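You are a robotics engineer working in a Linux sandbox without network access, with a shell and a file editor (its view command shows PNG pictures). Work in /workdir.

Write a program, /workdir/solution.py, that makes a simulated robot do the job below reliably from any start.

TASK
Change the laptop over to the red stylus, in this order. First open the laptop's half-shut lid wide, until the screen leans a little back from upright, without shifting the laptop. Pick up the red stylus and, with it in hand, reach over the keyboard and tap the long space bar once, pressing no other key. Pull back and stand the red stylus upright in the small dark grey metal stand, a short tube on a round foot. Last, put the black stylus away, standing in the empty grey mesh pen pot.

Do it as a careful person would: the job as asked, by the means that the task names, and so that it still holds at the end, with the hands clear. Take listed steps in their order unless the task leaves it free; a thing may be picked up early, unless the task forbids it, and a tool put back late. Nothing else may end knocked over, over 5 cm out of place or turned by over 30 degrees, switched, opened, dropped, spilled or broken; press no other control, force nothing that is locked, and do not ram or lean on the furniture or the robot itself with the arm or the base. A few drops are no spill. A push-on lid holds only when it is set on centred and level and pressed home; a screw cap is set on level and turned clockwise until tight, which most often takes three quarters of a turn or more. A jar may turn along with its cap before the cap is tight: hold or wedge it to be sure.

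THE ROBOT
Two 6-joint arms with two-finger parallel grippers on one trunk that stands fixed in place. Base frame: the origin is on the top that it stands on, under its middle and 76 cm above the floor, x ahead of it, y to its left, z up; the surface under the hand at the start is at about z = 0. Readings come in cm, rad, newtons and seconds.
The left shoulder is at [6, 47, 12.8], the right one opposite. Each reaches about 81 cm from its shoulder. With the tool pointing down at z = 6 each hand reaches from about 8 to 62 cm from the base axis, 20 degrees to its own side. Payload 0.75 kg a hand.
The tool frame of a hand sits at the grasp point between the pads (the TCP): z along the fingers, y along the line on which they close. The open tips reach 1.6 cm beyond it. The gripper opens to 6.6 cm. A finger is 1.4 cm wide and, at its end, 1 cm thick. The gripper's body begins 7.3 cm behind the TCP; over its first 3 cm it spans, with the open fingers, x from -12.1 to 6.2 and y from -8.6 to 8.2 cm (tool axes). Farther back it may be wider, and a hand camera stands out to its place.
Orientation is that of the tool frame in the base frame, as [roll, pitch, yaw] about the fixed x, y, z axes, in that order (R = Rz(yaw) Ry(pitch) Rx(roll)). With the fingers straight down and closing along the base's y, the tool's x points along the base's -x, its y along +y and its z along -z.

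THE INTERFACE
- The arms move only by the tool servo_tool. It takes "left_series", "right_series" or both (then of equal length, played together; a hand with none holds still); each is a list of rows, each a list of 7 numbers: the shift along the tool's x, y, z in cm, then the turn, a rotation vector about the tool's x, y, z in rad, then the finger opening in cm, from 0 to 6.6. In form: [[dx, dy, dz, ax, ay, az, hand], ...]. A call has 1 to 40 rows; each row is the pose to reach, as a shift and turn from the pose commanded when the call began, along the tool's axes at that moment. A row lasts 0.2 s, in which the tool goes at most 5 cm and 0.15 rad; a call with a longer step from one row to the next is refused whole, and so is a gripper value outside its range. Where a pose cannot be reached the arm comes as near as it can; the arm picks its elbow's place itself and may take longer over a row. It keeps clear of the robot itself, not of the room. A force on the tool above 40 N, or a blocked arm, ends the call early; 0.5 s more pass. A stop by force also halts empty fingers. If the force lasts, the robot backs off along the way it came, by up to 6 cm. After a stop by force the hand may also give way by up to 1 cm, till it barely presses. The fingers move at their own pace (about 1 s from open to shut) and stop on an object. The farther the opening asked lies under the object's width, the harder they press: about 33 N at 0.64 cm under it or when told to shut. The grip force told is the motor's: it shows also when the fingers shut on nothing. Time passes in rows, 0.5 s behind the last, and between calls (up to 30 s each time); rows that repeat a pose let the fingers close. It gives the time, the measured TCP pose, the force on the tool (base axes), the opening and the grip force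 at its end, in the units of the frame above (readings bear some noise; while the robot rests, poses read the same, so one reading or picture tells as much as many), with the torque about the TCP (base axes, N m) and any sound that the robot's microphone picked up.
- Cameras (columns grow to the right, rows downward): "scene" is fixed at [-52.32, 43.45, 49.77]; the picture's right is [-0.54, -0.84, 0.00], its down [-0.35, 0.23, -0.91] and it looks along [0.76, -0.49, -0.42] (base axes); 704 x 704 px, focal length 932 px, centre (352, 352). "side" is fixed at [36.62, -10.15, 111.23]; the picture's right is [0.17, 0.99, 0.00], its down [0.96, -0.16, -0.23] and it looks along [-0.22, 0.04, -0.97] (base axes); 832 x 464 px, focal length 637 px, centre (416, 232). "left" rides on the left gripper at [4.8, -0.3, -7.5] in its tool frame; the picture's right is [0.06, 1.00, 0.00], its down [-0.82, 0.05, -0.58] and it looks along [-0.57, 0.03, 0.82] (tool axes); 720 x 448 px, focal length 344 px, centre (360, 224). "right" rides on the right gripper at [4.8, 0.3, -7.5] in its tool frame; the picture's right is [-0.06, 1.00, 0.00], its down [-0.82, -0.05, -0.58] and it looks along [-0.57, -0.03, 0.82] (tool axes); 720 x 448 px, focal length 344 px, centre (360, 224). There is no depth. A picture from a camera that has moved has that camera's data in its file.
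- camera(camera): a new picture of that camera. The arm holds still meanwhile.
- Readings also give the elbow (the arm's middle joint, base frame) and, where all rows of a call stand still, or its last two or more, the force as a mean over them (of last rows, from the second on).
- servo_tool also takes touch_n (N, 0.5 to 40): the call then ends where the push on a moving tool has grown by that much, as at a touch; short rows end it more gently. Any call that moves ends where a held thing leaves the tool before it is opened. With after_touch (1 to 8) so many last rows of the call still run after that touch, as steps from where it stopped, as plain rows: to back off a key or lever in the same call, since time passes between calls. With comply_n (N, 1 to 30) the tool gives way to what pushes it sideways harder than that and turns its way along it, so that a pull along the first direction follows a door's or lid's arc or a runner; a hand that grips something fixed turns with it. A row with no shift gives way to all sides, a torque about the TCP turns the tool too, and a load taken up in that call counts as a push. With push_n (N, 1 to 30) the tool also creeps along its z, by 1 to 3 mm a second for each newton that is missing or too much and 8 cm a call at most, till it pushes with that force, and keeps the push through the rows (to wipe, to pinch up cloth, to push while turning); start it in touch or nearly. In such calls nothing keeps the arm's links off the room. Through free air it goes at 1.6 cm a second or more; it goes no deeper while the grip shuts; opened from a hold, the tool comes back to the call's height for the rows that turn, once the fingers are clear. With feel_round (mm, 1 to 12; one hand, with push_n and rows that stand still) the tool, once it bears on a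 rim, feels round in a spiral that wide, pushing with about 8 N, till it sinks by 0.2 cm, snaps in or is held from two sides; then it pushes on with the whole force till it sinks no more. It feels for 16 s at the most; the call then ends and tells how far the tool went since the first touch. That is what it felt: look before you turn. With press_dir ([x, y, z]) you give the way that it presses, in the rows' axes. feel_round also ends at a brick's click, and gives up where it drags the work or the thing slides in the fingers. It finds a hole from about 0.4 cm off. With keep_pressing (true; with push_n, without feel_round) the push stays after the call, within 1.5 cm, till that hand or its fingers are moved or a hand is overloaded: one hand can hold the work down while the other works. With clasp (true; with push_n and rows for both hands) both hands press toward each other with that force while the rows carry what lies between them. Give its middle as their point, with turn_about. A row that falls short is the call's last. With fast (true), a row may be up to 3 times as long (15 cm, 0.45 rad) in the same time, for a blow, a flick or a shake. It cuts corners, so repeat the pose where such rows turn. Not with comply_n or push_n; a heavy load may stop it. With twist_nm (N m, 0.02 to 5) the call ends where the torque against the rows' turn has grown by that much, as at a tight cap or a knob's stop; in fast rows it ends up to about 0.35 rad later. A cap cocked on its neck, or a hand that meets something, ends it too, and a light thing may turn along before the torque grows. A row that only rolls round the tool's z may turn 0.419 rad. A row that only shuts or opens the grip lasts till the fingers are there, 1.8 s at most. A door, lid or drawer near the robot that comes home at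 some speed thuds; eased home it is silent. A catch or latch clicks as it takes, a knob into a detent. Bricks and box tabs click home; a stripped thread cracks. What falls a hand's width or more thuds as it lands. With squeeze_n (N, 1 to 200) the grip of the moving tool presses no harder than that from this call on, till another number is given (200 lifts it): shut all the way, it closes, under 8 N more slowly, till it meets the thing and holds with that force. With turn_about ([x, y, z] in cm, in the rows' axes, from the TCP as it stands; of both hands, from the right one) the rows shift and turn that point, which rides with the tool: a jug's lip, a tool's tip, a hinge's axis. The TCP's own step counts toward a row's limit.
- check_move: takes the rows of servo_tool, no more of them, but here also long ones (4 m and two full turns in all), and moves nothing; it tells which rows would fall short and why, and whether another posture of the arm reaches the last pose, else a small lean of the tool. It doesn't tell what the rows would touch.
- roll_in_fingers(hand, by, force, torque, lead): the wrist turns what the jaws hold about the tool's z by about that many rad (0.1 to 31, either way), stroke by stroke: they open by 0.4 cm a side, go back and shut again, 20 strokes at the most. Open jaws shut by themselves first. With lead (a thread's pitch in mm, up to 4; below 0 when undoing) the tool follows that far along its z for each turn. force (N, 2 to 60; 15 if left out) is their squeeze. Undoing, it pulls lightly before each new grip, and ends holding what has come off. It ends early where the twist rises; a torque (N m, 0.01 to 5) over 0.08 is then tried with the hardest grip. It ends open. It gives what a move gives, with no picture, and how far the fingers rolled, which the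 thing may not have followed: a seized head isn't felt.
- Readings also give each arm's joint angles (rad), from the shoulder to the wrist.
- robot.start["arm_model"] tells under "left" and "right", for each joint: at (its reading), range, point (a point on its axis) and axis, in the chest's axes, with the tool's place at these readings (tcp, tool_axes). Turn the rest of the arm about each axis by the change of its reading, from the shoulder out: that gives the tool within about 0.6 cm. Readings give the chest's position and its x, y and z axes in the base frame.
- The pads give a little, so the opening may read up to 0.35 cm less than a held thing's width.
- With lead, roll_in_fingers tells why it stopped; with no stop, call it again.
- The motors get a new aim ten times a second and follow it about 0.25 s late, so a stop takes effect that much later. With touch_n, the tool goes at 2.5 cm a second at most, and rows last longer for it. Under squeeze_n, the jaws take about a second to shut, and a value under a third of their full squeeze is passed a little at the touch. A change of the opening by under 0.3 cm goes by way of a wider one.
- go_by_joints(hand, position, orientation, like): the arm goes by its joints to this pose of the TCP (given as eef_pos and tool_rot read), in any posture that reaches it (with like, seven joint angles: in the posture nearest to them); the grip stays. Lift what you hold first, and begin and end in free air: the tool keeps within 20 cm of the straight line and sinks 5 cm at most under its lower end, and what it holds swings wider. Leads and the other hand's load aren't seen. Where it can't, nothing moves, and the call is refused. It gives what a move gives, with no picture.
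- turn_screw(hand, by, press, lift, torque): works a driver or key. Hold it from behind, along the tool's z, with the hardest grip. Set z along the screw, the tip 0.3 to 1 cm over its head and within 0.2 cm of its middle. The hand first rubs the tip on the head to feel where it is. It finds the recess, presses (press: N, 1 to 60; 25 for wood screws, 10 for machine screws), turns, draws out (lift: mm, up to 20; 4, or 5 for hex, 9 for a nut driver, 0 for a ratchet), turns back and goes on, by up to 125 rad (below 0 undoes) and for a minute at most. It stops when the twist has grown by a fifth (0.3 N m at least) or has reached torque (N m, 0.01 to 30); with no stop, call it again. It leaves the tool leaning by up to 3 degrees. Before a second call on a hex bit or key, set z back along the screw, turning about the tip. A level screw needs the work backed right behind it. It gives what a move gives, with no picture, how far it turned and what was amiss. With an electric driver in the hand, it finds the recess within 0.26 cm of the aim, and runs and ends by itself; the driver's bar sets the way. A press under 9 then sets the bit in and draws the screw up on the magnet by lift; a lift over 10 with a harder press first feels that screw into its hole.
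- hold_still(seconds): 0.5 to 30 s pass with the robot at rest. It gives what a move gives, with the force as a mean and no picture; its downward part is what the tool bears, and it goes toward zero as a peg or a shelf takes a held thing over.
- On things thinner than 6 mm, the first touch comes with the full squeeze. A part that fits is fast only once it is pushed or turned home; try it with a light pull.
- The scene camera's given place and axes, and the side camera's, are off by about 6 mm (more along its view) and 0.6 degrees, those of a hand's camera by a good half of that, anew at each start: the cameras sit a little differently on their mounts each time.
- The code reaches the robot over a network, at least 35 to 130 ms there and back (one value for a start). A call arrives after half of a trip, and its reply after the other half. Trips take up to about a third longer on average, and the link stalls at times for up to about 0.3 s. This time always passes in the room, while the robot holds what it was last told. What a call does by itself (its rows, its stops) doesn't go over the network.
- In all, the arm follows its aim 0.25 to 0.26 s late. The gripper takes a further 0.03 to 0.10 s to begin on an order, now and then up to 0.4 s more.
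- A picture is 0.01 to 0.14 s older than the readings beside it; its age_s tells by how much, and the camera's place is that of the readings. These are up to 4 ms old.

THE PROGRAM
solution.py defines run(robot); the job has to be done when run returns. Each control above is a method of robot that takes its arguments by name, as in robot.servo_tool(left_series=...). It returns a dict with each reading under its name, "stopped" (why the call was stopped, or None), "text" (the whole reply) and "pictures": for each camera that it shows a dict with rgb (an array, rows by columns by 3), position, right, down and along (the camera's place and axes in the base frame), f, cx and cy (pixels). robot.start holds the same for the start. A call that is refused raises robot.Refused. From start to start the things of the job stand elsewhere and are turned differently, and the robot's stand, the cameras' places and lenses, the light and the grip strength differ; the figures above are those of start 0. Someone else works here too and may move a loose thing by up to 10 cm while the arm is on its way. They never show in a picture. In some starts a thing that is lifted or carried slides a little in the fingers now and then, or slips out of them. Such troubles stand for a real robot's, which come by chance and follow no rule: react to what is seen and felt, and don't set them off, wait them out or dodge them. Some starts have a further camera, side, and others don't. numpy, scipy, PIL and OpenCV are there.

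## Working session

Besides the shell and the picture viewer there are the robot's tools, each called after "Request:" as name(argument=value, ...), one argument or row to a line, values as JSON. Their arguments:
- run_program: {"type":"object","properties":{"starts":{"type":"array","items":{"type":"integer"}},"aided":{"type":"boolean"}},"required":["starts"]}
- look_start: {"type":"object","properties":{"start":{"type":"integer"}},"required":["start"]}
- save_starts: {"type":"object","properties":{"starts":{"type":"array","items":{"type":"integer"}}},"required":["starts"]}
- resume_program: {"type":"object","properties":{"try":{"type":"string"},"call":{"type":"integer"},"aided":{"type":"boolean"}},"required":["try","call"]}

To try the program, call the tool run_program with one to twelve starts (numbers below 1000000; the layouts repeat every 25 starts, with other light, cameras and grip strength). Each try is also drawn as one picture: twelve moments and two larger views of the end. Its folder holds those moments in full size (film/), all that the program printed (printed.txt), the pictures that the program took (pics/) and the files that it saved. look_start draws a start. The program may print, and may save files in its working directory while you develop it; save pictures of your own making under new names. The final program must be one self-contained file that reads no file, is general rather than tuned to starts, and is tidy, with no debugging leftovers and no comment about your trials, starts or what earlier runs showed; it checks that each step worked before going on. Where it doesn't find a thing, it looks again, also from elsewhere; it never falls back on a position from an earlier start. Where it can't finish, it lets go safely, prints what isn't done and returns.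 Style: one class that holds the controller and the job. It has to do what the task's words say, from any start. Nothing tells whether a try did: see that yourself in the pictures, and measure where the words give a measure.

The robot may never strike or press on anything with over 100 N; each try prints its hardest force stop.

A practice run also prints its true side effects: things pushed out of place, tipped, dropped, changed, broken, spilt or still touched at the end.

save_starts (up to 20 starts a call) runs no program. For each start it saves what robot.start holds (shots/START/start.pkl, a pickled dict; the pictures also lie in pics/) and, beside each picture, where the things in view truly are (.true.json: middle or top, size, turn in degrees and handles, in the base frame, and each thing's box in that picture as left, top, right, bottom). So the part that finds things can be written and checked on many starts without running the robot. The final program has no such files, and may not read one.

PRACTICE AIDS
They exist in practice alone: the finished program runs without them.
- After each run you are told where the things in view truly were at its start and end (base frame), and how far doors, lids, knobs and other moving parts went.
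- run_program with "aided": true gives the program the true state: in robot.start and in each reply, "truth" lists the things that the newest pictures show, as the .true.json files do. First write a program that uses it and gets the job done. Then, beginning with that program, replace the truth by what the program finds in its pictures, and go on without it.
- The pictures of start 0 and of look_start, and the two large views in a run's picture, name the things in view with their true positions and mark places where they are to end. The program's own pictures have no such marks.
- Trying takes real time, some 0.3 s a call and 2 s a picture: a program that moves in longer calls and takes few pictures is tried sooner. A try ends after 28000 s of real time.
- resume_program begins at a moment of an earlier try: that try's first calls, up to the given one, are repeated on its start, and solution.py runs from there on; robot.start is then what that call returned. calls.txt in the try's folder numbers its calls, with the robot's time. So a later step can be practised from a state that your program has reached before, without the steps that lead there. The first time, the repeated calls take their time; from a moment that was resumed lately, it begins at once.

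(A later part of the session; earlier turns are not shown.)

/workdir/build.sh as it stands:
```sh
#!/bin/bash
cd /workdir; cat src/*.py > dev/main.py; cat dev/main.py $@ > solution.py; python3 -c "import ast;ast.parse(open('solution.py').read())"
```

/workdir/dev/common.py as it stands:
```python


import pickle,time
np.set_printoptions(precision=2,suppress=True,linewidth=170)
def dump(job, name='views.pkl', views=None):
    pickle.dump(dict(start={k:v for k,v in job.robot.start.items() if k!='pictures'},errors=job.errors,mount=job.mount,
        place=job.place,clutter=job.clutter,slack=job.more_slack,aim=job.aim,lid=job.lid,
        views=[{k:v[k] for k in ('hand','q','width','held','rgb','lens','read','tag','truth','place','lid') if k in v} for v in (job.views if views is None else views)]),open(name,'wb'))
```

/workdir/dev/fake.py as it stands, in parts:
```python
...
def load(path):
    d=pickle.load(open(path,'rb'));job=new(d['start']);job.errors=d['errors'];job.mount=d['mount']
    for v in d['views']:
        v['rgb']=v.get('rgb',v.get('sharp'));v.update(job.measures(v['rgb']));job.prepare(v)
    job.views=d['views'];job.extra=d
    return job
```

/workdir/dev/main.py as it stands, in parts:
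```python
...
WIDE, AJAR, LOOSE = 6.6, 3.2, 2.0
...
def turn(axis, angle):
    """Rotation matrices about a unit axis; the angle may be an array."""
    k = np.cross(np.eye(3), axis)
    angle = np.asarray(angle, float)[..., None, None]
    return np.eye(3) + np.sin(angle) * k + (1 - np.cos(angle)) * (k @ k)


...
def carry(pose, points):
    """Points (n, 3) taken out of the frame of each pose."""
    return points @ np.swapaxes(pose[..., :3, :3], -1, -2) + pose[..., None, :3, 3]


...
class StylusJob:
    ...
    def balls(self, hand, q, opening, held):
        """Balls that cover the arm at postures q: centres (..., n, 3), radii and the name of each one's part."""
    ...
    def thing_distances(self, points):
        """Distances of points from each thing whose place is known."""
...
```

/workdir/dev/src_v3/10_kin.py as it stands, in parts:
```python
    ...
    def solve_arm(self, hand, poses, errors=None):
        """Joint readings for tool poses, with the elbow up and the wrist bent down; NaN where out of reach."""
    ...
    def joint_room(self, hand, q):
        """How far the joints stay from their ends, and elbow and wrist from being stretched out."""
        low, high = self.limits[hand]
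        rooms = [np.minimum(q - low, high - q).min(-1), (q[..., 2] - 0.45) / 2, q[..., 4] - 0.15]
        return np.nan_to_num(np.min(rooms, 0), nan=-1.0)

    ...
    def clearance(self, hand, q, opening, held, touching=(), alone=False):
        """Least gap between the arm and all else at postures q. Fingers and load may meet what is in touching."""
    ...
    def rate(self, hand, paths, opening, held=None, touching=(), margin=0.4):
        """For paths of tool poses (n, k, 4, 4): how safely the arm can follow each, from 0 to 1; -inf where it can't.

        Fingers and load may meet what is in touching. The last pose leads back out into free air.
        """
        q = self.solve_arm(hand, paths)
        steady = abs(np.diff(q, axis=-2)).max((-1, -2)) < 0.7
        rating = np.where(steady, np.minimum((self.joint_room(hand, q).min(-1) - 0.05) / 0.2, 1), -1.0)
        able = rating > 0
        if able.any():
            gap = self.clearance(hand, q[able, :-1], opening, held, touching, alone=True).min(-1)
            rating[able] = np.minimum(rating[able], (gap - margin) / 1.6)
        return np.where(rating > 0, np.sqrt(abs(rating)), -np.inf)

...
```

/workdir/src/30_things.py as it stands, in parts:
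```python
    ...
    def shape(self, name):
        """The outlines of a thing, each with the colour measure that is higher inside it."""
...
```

View /tmp/a.png

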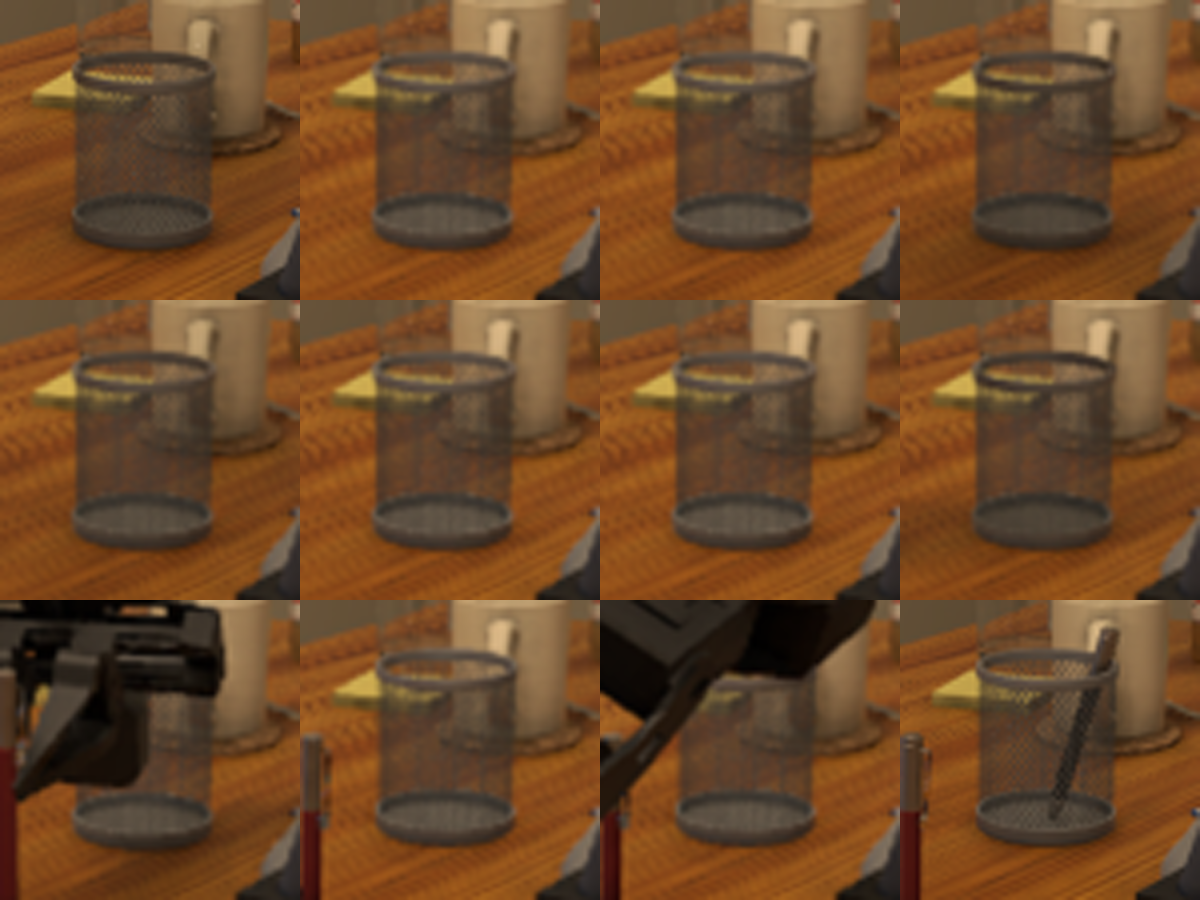

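```bash
cd /workdir/dev && cat > s6.py <<'E'
from fake import *
job=load('../runs/031_start306/steps.pkl');V=job.views
for n in (26,27,28):
    v=V[n];job.place=dict(v['place']);job.lid=v['lid']
    c,r,names=job.balls('right',v['q'],v['width'],None)
    g=job.thing_distances(c)['pot']-r
    i=np.argsort(g)[:3]
    print(n,v['q'],v['tool'][:3,3],v['tool'][:3,2],v['tool'][:3,0],[(names[k],k,c[k],r[k],round(g[k],2)) for k in i])
    T=v['tool'];p=np.r_[job.place['pot'],9.8]
    ring=p+4*turn(Z,np.radians(np.arange(0,360,30)))@X
    print(carry(np.linalg.inv(T),ring).round(1).tolist())
E
python3 s6.py; sed -n '/^1[5-9][0-9] /p' ../runs/031_start306/calls.txt | awk '$2>195 && $2<222'
```

```text
26 [0.55 0.13 1.99 1.22 1.15 1.2 ] [ 30.11 -12.    15.95] [-0.3   0.82 -0.5 ] [-0.17  0.47  0.87] [(np.str_('body'), np.int64(14), array([ 33.78, -25.69,  12.63]), np.float64(2.2), np.float64(2.5)), (np.str_('body'), np.int64(16), array([ 34.26, -27.02,  12.98]), np.float64(2.2), np.float64(2.86)), (np.str_('body'), np.int64(18), array([ 33.75, -25.59,  15.22]), np.float64(2.2), np.float64(4.36))]
[[-12.9, -5.3, -10.1], [-11.9, -5.1, -8.3], [-10.9, -6.0, -6.7], [-10.4, -7.7, -5.6], [-10.3, -9.7, -5.5], [-10.7, -11.6, -6.2], [-11.6, -12.8, -7.7], [-12.6, -13.0, -9.5], [-13.5, -12.1, -11.1], [-14.1, -10.4, -12.2], [-14.2, -8.3, -12.3], [-13.7, -6.4, -11.6]]
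27 [1.02 0.09 2.16 1.55 0.75 1.13] [16.64 -3.15 13.4 ] [-0.3   0.82 -0.48] [-0.17  0.46  0.87] [(np.str_('body'), np.int64(17), array([ 23.01, -17.32,  10.21]), np.float64(2.2), np.float64(5.0)), (np.str_('body'), np.int64(16), array([ 20.76, -18.13,  10.21]), np.float64(2.2), np.float64(5.14)), (np.str_('body'), np.int64(15), array([ 22.53, -15.98,   9.88]), np.float64(2.2), np.float64(6.4))]
[[-16.8, 4.4, -22.8], [-15.8, 4.6, -21.0], [-14.9, 3.7, -19.4], [-14.3, 2.0, -18.3], [-14.2, -0.1, -18.2], [-14.6, -1.9, -18.9], [-15.4, -3.1, -20.4], [-16.4, -3.3, -22.2], [-17.4, -2.4, -23.9], [-17.9, -0.7, -24.9], [-18.0, 1.4, -25.1], [-17.6, 3.2, -24.3]]
28 [0.84 0.04 2.3  1.52 0.88 1.  ] [18.97 -8.97 11.92] [-0.3   0.82 -0.48] [-0.17  0.45  0.88] [(np.str_('body'), np.int64(17), array([ 25.42, -23.11,   8.71]), np.float64(2.2), np.float64(-1.22)), (np.str_('body'), np.int64(16), array([ 23.16, -23.93,   8.71]), np.float64(2.2), np.float64(-1.06)), (np.str_('body'), np.int64(15), array([ 24.93, -21.77,   8.38]), np.float64(2.2), np.float64(0.19))]
[[-12.4, 4.1, -18.1], [-11.4, 4.3, -16.3], [-10.5, 3.4, -14.6], [-9.9, 1.7, -13.6], [-9.8, -0.4, -13.4], [-10.3, -2.2, -14.2], [-11.1, -3.4, -15.7], [-12.1, -3.6, -17.5], [-13.0, -2.7, -19.1], [-13.6, -1.0, -20.2], [-13.7, 1.0, -20.3], [-13.2, 2.9, -19.6]]
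152 195.5 s servo_tool
153 196.3 s servo_tool
154 197.3 s servo_tool
155 198.5 s servo_tool
156 199.5 s servo_tool
157 200.5 s servo_tool
158 201.5 s servo_tool
159 202.5 s servo_tool
160 203.5 s servo_tool
161 204.5 s servo_tool
162 205.5 s servo_tool
163 206.7 s servo_tool
164 208.5 s servo_tool
165 209.7 s servo_tool
166 210.8 s hold_still
167 210.9 s camera
168 212.3 s go_by_joints
169 213.9 s go_by_joints
170 215.4 s go_by_joints
171 215.5 s check_move
172 215.6 s check_move
173 215.7 s check_move
174 215.8 s check_move
175 217.4 s go_by_joints
176 219.0 s go_by_joints
177 219.1 s check_move
178 220.2 s hold_still
179 220.2 s camera
```

View /workdir/runs/031_start306/film/08_202s.png

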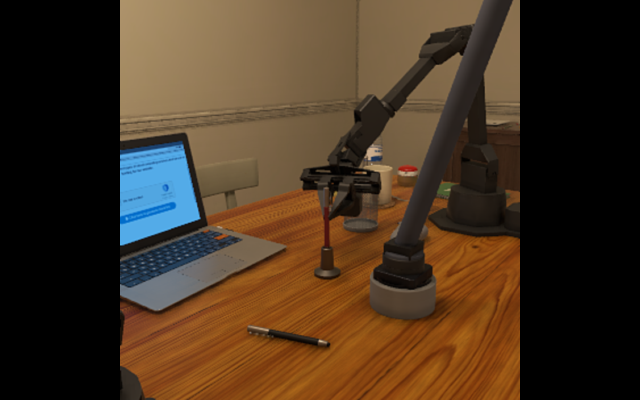

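```bash
cd /workdir && cp -r src dev/src_v4 && cat dev/dry.py && grep -n "self.rate(" src/*.py
```

```text
from fake import *
L=pickle.load(open('layouts.pkl','rb'));mount=pickle.load(open('../runs/008_start5/steps.pkl','rb'))['mount']
for s in map(int,sys.argv[1:]):
    d=L[s];job=new(pickle.load(open(f'../shots/{s}/start.pkl','rb')));job.mount=mount;t=time.time();log=[]
    def ft():
        job.place={n:np.r_[p[:2],np.radians(p[2]+180)] for n,p in zip(('red','black'),d['sty'])}
        job.place.update(stand=np.array(d['stand']),pot=np.array(d['pot']),laptop=np.r_[d['laptop'],np.radians(5)]);job.lid=np.radians(35)
        g=np.stack(np.mgrid[:76,:116,:28],-1)+np.r_[AREA[:,0],0]+.25;l=np.array(d['laptop'])
        job.clutter=np.minimum(can_distance(g,l+[-7,-57],6,10.5),box_distance(g,lying(np.r_[l+[-27.5,-36],0]),-np.array([6,3.5,4]),np.array([6,3.5,4])))
    job.find_things=ft;job.look=lambda h:{};job.measure_held=job.measure_lid=job.find=lambda *a:True;job.stands_in=lambda n,v:job.stowed.add(n) or True
    ap=job.approach
    def approach(plans):
        r=ap(plans);who=sys._getframe(1).f_code.co_name
        if r is None: log.append(who+':NONE')
        elif who=='pick':
            g=[k for k in GRASPS if np.allclose(grasp(*k),r[3])][0];log.append(f'pick {r[1][0]}{g[0]}{"c"*(g[1]>8)}{"B"*g[2]}')
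        elif who=='lay': log.append(f'lay{r[3][:2].astype(int)}')
        elif who=='line_up':
            tip=(r[2][3]@job.held[r[1]])[2,3];log.append(f'{r[0]:.1f}z{tip:.1f}')
        elif who=='push_lid': log.append(f'lid {r[1][0]}{r[0]:.1f}')
        return r
    job.approach=approach
    import io,contextlib
    b=io.StringIO()
    with contextlib.redirect_stdout(b): job.run()
    print(s,*log,'|',b.getvalue().replace('All steps are done.','').strip()[:300],'%.0fs'%(time.time()-t),flush=True)
src/30_things.py:317:            rating = self.rate(hand, np.stack([tools, tools], 1), WIDE, self.held[hand], margin=2.5)
src/40_job.py:58:        return liking + (self.rate(hand, paths, LOOSE, held, touching, margin) if held[0, 0] < 0 else -np.inf)
src/40_job.py:64:            worth = self.rate(hand, self.table_paths(places, held), AJAR, None, ("table", name))
src/40_job.py:129:        worth = self.rate(hand, self.table_paths(places, held), AJAR, held, ("table",)) + 0.1 * np.minimum(room, 7)
src/40_job.py:174:            if self.rate(hand, path[None, 1:], LOOSE, self.held[hand], touching, margin=0.1)[0] < 0:
src/40_job.py:244:                 for plan in zip(self.rate(hand, paths, 0, None, ("lid",)) + liking, itertools.repeat(hand), paths)]
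```

```bash
cd /workdir && ./build.sh dev/common.py dev/t_log.py && cd dev && (time python3 dry.py $(seq 0 24)) > /tmp/dry_old.txt 2>&1; cat /tmp/dry_old.txt
```

```text
0 lid l1.0 pick r25 1.0z1.1 0.7z2.2 pick l30 lay[14 20] pick r40 -0.1z2.6 |  10s
1 lid l1.0 pick r25 1.0z1.1 0.7z2.2 pick r35 -0.2z3.6 |  5s
2 lid l1.0 pick r40 0.7z1.2 0.8z1.2 pick l20B lay[18 20] pick r40 -0.1z2.6 |  12s
3 lid l1.0 pick l30 1.0z1.2 0.8z1.2 pick l30 lay[10 12] pick r40 -0.1z2.6 |  11s
4 lid l1.0 pick l30 1.0z1.2 0.8z1.2 pick r30 -0.3z3.6 |  5s
5 lid l1.0 pick r30 1.0z1.2 0.8z1.2 pick l30 lay[18 20] pick r40 -0.1z2.6 |  11s
6 lid l1.0 pick r30 1.0z1.2 0.8z1.2 pick l30 lay[14 20] pick r40 -0.1z2.6 |  12s
7 lid l1.0 pick r30 1.0z1.2 0.8z1.2 pick l25 lay[18 20] pick r40 -0.1z2.6 |  13s
8 lid l1.0 pick r5 lay[14  4] pick r30 1.0z1.2 0.8z1.2 pick l40 -0.2z2.6 |  18s
9 lid l1.0 pick l30 1.0z1.2 0.8z1.2 pick l35 -0.3z2.6 |  4s
10 lid l1.0 pick l30 1.0z1.2 0.8z1.2 pick l25 lay[14  8] pick r40 -0.1z2.6 |  15s
11 lid l1.0 pick l20B lay[14 24] pick l30 1.0z1.2 0.8z1.2 pick l30 lay[22 -8] pick r40 -0.1z2.6 |  18s
12 lid l1.0 pick l30 1.0z1.2 0.8z1.2 pick l5 lay[10 12] pick r40 -0.1z2.6 |  14s
13 lid l1.0 pick l25 1.0z1.1 0.7z2.2 pick l35 -0.6z3.6 |  3s
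14 lid l1.0 pick l30 1.0z1.2 0.8z1.2 pick l30 lay[14 20] pick r40 -0.1z2.6 |  11s
15 lid l1.0 pick l30 1.0z1.2 0.8z1.2 pick r35 -0.2z3.6 |  4s
16 lid l1.0 pick l30 1.0z1.2 0.8z1.2 pick l30 lay[10 12] pick r40 -0.1z2.6 |  12s
17 lid l1.0 pick l30 1.0z1.2 0.8z1.2 pick l30 lay[26  8] pick r40 -0.1z2.6 |  12s
18 lid l1.0 pick r25 1.0z1.1 0.7z2.2 pick r35 -0.2z3.6 |  5s
19 lid l1.0 pick l30 1.0z1.2 0.8z1.2 pick l30 lay[14 20] pick r40 -0.1z2.6 |  11s
20 lid l1.0 pick l5 lay[30 28] pick l30 1.0z1.2 0.8z1.2 pick r40 -0.1z2.6 |  7s
21 lid l1.0 pick r30 1.0z1.2 0.8z1.2 pick l25 lay[22 16] pick r40 -0.1z2.6 |  10s
22 lid l1.0 pick l30 1.0z1.2 0.8z1.2 pick l5 lay[14  8] pick r40 -0.1z2.6 |  12s
23 lid l1.0 pick l25 1.0z1.1 0.7z2.2 pick l30 lay[10 12] pick r40 -0.1z2.6 |  12s
24 lid l1.0 pick l30 1.0z1.2 0.8z1.2 pick l20B lay[30 16] pick r40 -0.1z2.6 |  12s

real	4m24.699s
user	4m16.855s
sys	0m2.887s
```

```bash
cd /workdir && python3 - <<'E'
p='src/10_kin.py';s=open(p).read()
old=s[s.index('        Fingers and load may meet what is in touching. The last pose leads back out'):s.index('        return np.where(rating > 0, np.sqrt(abs(rating)), -np.inf)')]
new='''        Fingers and load may meet what is in touching. The last leg leads back out, without the load.
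        """
        q = self.solve_arm(hand, paths)
        steady = abs(np.diff(q, axis=1)).max((1, 2), initial=0) < 0.7
        rating = np.where(steady, np.minimum((self.joint_room(hand, q).min(-1) - 0.05) / 0.2, 1), -1.0)
        for index in range(paths.shape[1]):
            able, load = rating > 0, None if 0 < index == paths.shape[1] - 1 else held
            if able.any():
                start, end = paths[able, max(index - 1, 0)], paths[able, index]
                count = int(np.linalg.norm((end - start)[:, :3, 3], axis=-1).max() / 3) + 2
                leg = self.solve_arm(hand, np.linspace(start, end, count)[1:])
                gap = self.clearance(hand, leg, opening, load, touching, alone=True).min(0)
                rating[able] = np.minimum(rating[able], (gap - margin) / 1.6)
'''
s=s.replace(old,new);open(p,'w').write(s)
p='src/30_things.py';s=open(p).read()
s=s.replace("self.rate(hand, np.stack([tools, tools], 1), WIDE,","self.rate(hand, tools[:, None], WIDE,");open(p,'w').write(s)
E
./build.sh dev/common.py dev/t_log.py && cd dev && ( (time python3 dry.py $(seq 0 12)) > /tmp/dry_a.txt 2>&1 & (time python3 dry.py $(seq 13 24)) > /tmp/dry_b.txt 2>&1; wait); cat /tmp/dry_a.txt /tmp/dry_b.txt
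```

```text
0 lid l1.0 pick r25 1.0z1.1 0.7z2.2 pick l30 lay[14 20] pick r40 -0.1z2.6 |  23s
1 lid l1.0 pick r25 1.0z1.1 0.7z2.2 pick r35 -0.2z3.6 |  11s
2 lid l1.0 pick r40 0.7z1.2 0.8z1.2 pick l20B lay[18 20] pick r40 -0.1z2.6 |  24s
3 lid l1.0 pick l30 1.0z1.2 0.8z1.2 pick l30 lay[10 12] pick r40 -0.1z2.6 |  27s
4 lid l1.0 pick l30 1.0z1.2 0.8z1.2 pick r30 -0.3z3.6 |  9s
5 lid l1.0 pick r30 1.0z1.2 0.8z1.2 pick l30 lay[18 20] pick r40 -0.1z2.6 |  22s
6 lid l1.0 pick r30 1.0z1.2 0.8z1.2 pick l30 lay[14 20] pick r40 -0.1z2.6 |  26s
7 lid l1.0 pick r30 1.0z1.2 0.8z1.2 pick l25 lay[18 20] pick r40 -0.1z2.6 |  30s
8 lid l1.0 pick r5 lay[14  4] pick r30 1.0z1.2 0.8z1.2 pick l40 -0.2z2.6 |  19s
9 lid l1.0 pick l30 1.0z1.2 0.8z1.2 pick l35 -0.3z2.6 |  5s
10 lid l1.0 pick l30 1.0z1.2 0.8z1.2 pick l25 lay[14  8] pick r40 -0.1z2.6 |  25s
11 lid l1.0 pick l20B lay[14 24] pick l30 1.0z1.2 0.8z1.2 pick l30 lay[22 -8] pick r40 -0.1z2.6 |  37s
12 lid l1.0 pick l35 1.0z1.2 0.8z1.2 pick l5 lay[10 12] pick r40 -0.1z2.6 |  31s

real	4m50.160s
user	4m40.125s
sys	0m5.490s
13 lid l1.0 pick l25 1.0z1.1 0.7z2.2 pick l35 -0.6z3.6 |  4s
14 lid l1.0 pick l30 1.0z1.2 0.8z1.2 pick l30 lay[10 12] pick r40 -0.1z2.6 |  26s
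15 lid l1.0 pick l30 1.0z1.2 0.8z1.2 pick r35 -0.2z3.6 |  7s
16 lid l1.0 pick l30 1.0z1.2 0.8z1.2 pick l30 lay[10 12] pick r40 -0.1z2.6 |  24s
17 lid l1.0 pick l30 1.0z1.2 0.8z1.2 pick l30 lay[26 16] pick r40 -0.1z2.6 |  24s
18 lid l1.0 pick r25 1.0z1.1 0.7z2.2 pick r35 -0.2z3.6 |  8s
19 lid l1.0 pick l30 1.0z1.2 0.8z1.2 pick l30 lay[14 20] pick r40 -0.1z2.6 |  23s
20 lid l1.0 pick l5 lay[30 28] pick l30 1.0z1.2 0.8z1.2 pick r40 -0.1z2.6 |  18s
21 lid l1.0 pick r30 1.0z1.2 0.8z1.2 pick l25 lay[18 12] pick r40 -0.1z2.6 |  30s
22 lid l1.0 pick l30 1.0z1.2 0.8z1.2 pick l5 lay[14  8] pick r40 -0.1z2.6 |  26s
23 lid l1.0 pick l25 1.0z1.1 0.7z2.2 pick l30 lay[10 12] pick r40 -0.1z2.6 |  26s
24 lid l1.0 pick l30 1.0z1.2 0.8z1.2 pick l20B lay[14 20] pick r40 -0.1z2.6 |  25s

real	4m2.543s
user	3m54.400s
sys	0m5.166s
```

```bash
cd /workdir && python3 - <<'E'
p='src/10_kin.py';s=open(p).read()
s=s.replace('''        Fingers and load may meet what is in touching. The last leg leads back out, without the load.
''','''        Fingers and load may meet what is in touching. An empty hand arrives wide open; the last leg bears no load.
''')
s=s.replace('''                gap = self.clearance(hand, leg, opening, load, touching, alone=True).min(0)
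''','''                width = WIDE if index == 0 and held is None else opening
                gap = self.clearance(hand, leg, width, load, touching, alone=True).min(0)
''');open(p,'w').write(s)
E
./build.sh dev/common.py dev/t_log.py && awk 'length>120' dev/main.py && cd dev && ( (time python3 dry.py $(seq 0 12)) > /tmp/dry_a.txt 2>&1 & (time python3 dry.py $(seq 13 24)) > /tmp/dry_b.txt 2>&1; wait); cat /tmp/dry_a.txt /tmp/dry_b.txt
```

```text
0 lid l1.0 pick r25 1.0z1.1 0.7z2.2 pick l30 lay[14 20] pick r40 -0.1z2.6 |  23s
1 lid l1.0 pick r25 1.0z1.1 0.7z2.2 pick r35 -0.2z3.6 |  10s
2 lid l1.0 pick r40 0.7z1.2 0.8z1.2 pick l20B lay[18 20] pick r40 -0.1z2.6 |  25s
3 lid l1.0 pick l30 1.0z1.2 0.8z1.2 pick l30 lay[10 12] pick r40 -0.1z2.6 |  32s
4 lid l1.0 pick l30 1.0z1.2 0.8z1.2 pick r30 -0.3z3.6 |  11s
5 lid l1.0 pick r30 1.0z1.2 0.8z1.2 pick l30 lay[18 20] pick r40 -0.1z2.6 |  29s
6 lid l1.0 pick r30 1.0z1.2 0.8z1.2 pick l30 lay[14 20] pick r40 -0.1z2.6 |  28s
7 lid l1.0 pick r30 1.0z1.2 0.8z1.2 pick l25 lay[18 20] pick r40 -0.1z2.6 |  33s
8 lid l1.0 pick r5 lay[14  4] pick r30 1.0z1.2 0.8z1.2 pick l40 -0.2z2.6 |  26s
9 lid l1.0 pick l30 1.0z1.2 0.8z1.2 pick l35 -0.3z2.6 |  5s
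10 lid l1.0 pick l30 1.0z1.2 0.8z1.2 pick l25 lay[14  8] pick r40 -0.1z2.6 |  26s
11 lid l1.0 pick l20B lay[14 24] pick l30 1.0z1.2 0.8z1.2 pick l30 lay[22 -8] pick r40 -0.1z2.6 |  37s
12 lid l1.0 pick l35 1.0z1.2 0.8z1.2 pick l5 lay[10 12] pick r40 -0.1z2.6 |  29s

real	5m15.870s
user	5m4.278s
sys	0m5.502s
13 lid l1.0 pick l25 1.0z1.1 0.7z2.2 pick l35 -0.6z3.6 |  6s
14 lid l1.0 pick l30 1.0z1.2 0.8z1.2 pick l30 lay[10 12] pick r40 -0.1z2.6 |  31s
15 lid l1.0 pick l30 1.0z1.2 0.8z1.2 pick r35 -0.2z3.6 |  7s
16 lid l1.0 pick l30 1.0z1.2 0.8z1.2 pick l30 lay[10 12] pick r40 -0.1z2.6 |  27s
17 lid l1.0 pick l30 1.0z1.2 0.8z1.2 pick l30 lay[26 16] pick r40 -0.1z2.6 |  26s
18 lid l1.0 pick r25 1.0z1.1 0.7z2.2 pick r35 -0.2z3.6 |  10s
19 lid l1.0 pick l30 1.0z1.2 0.8z1.2 pick l30 lay[14 20] pick r40 -0.1z2.6 |  32s
20 lid l1.0 pick l5 lay[30 28] pick l30 1.0z1.2 0.8z1.2 pick r40 -0.1z2.6 |  23s
21 lid l1.0 pick r30 1.0z1.2 0.8z1.2 pick l25 lay[18 12] pick r40 -0.1z2.6 |  33s
22 lid l1.0 pick l30 1.0z1.2 0.8z1.2 pick l5 lay[14  8] pick r40 -0.1z2.6 |  35s
23 lid l1.0 pick l25 1.0z1.1 0.7z2.2 pick l30 lay[10 12] pick r40 -0.1z2.6 |  30s
24 lid l1.0 pick l30 1.0z1.2 0.8z1.2 pick l20B lay[14 20] pick r40 -0.1z2.6 |  27s

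real	4m48.330s
user	4m38.047s
sys	0m5.994s
```

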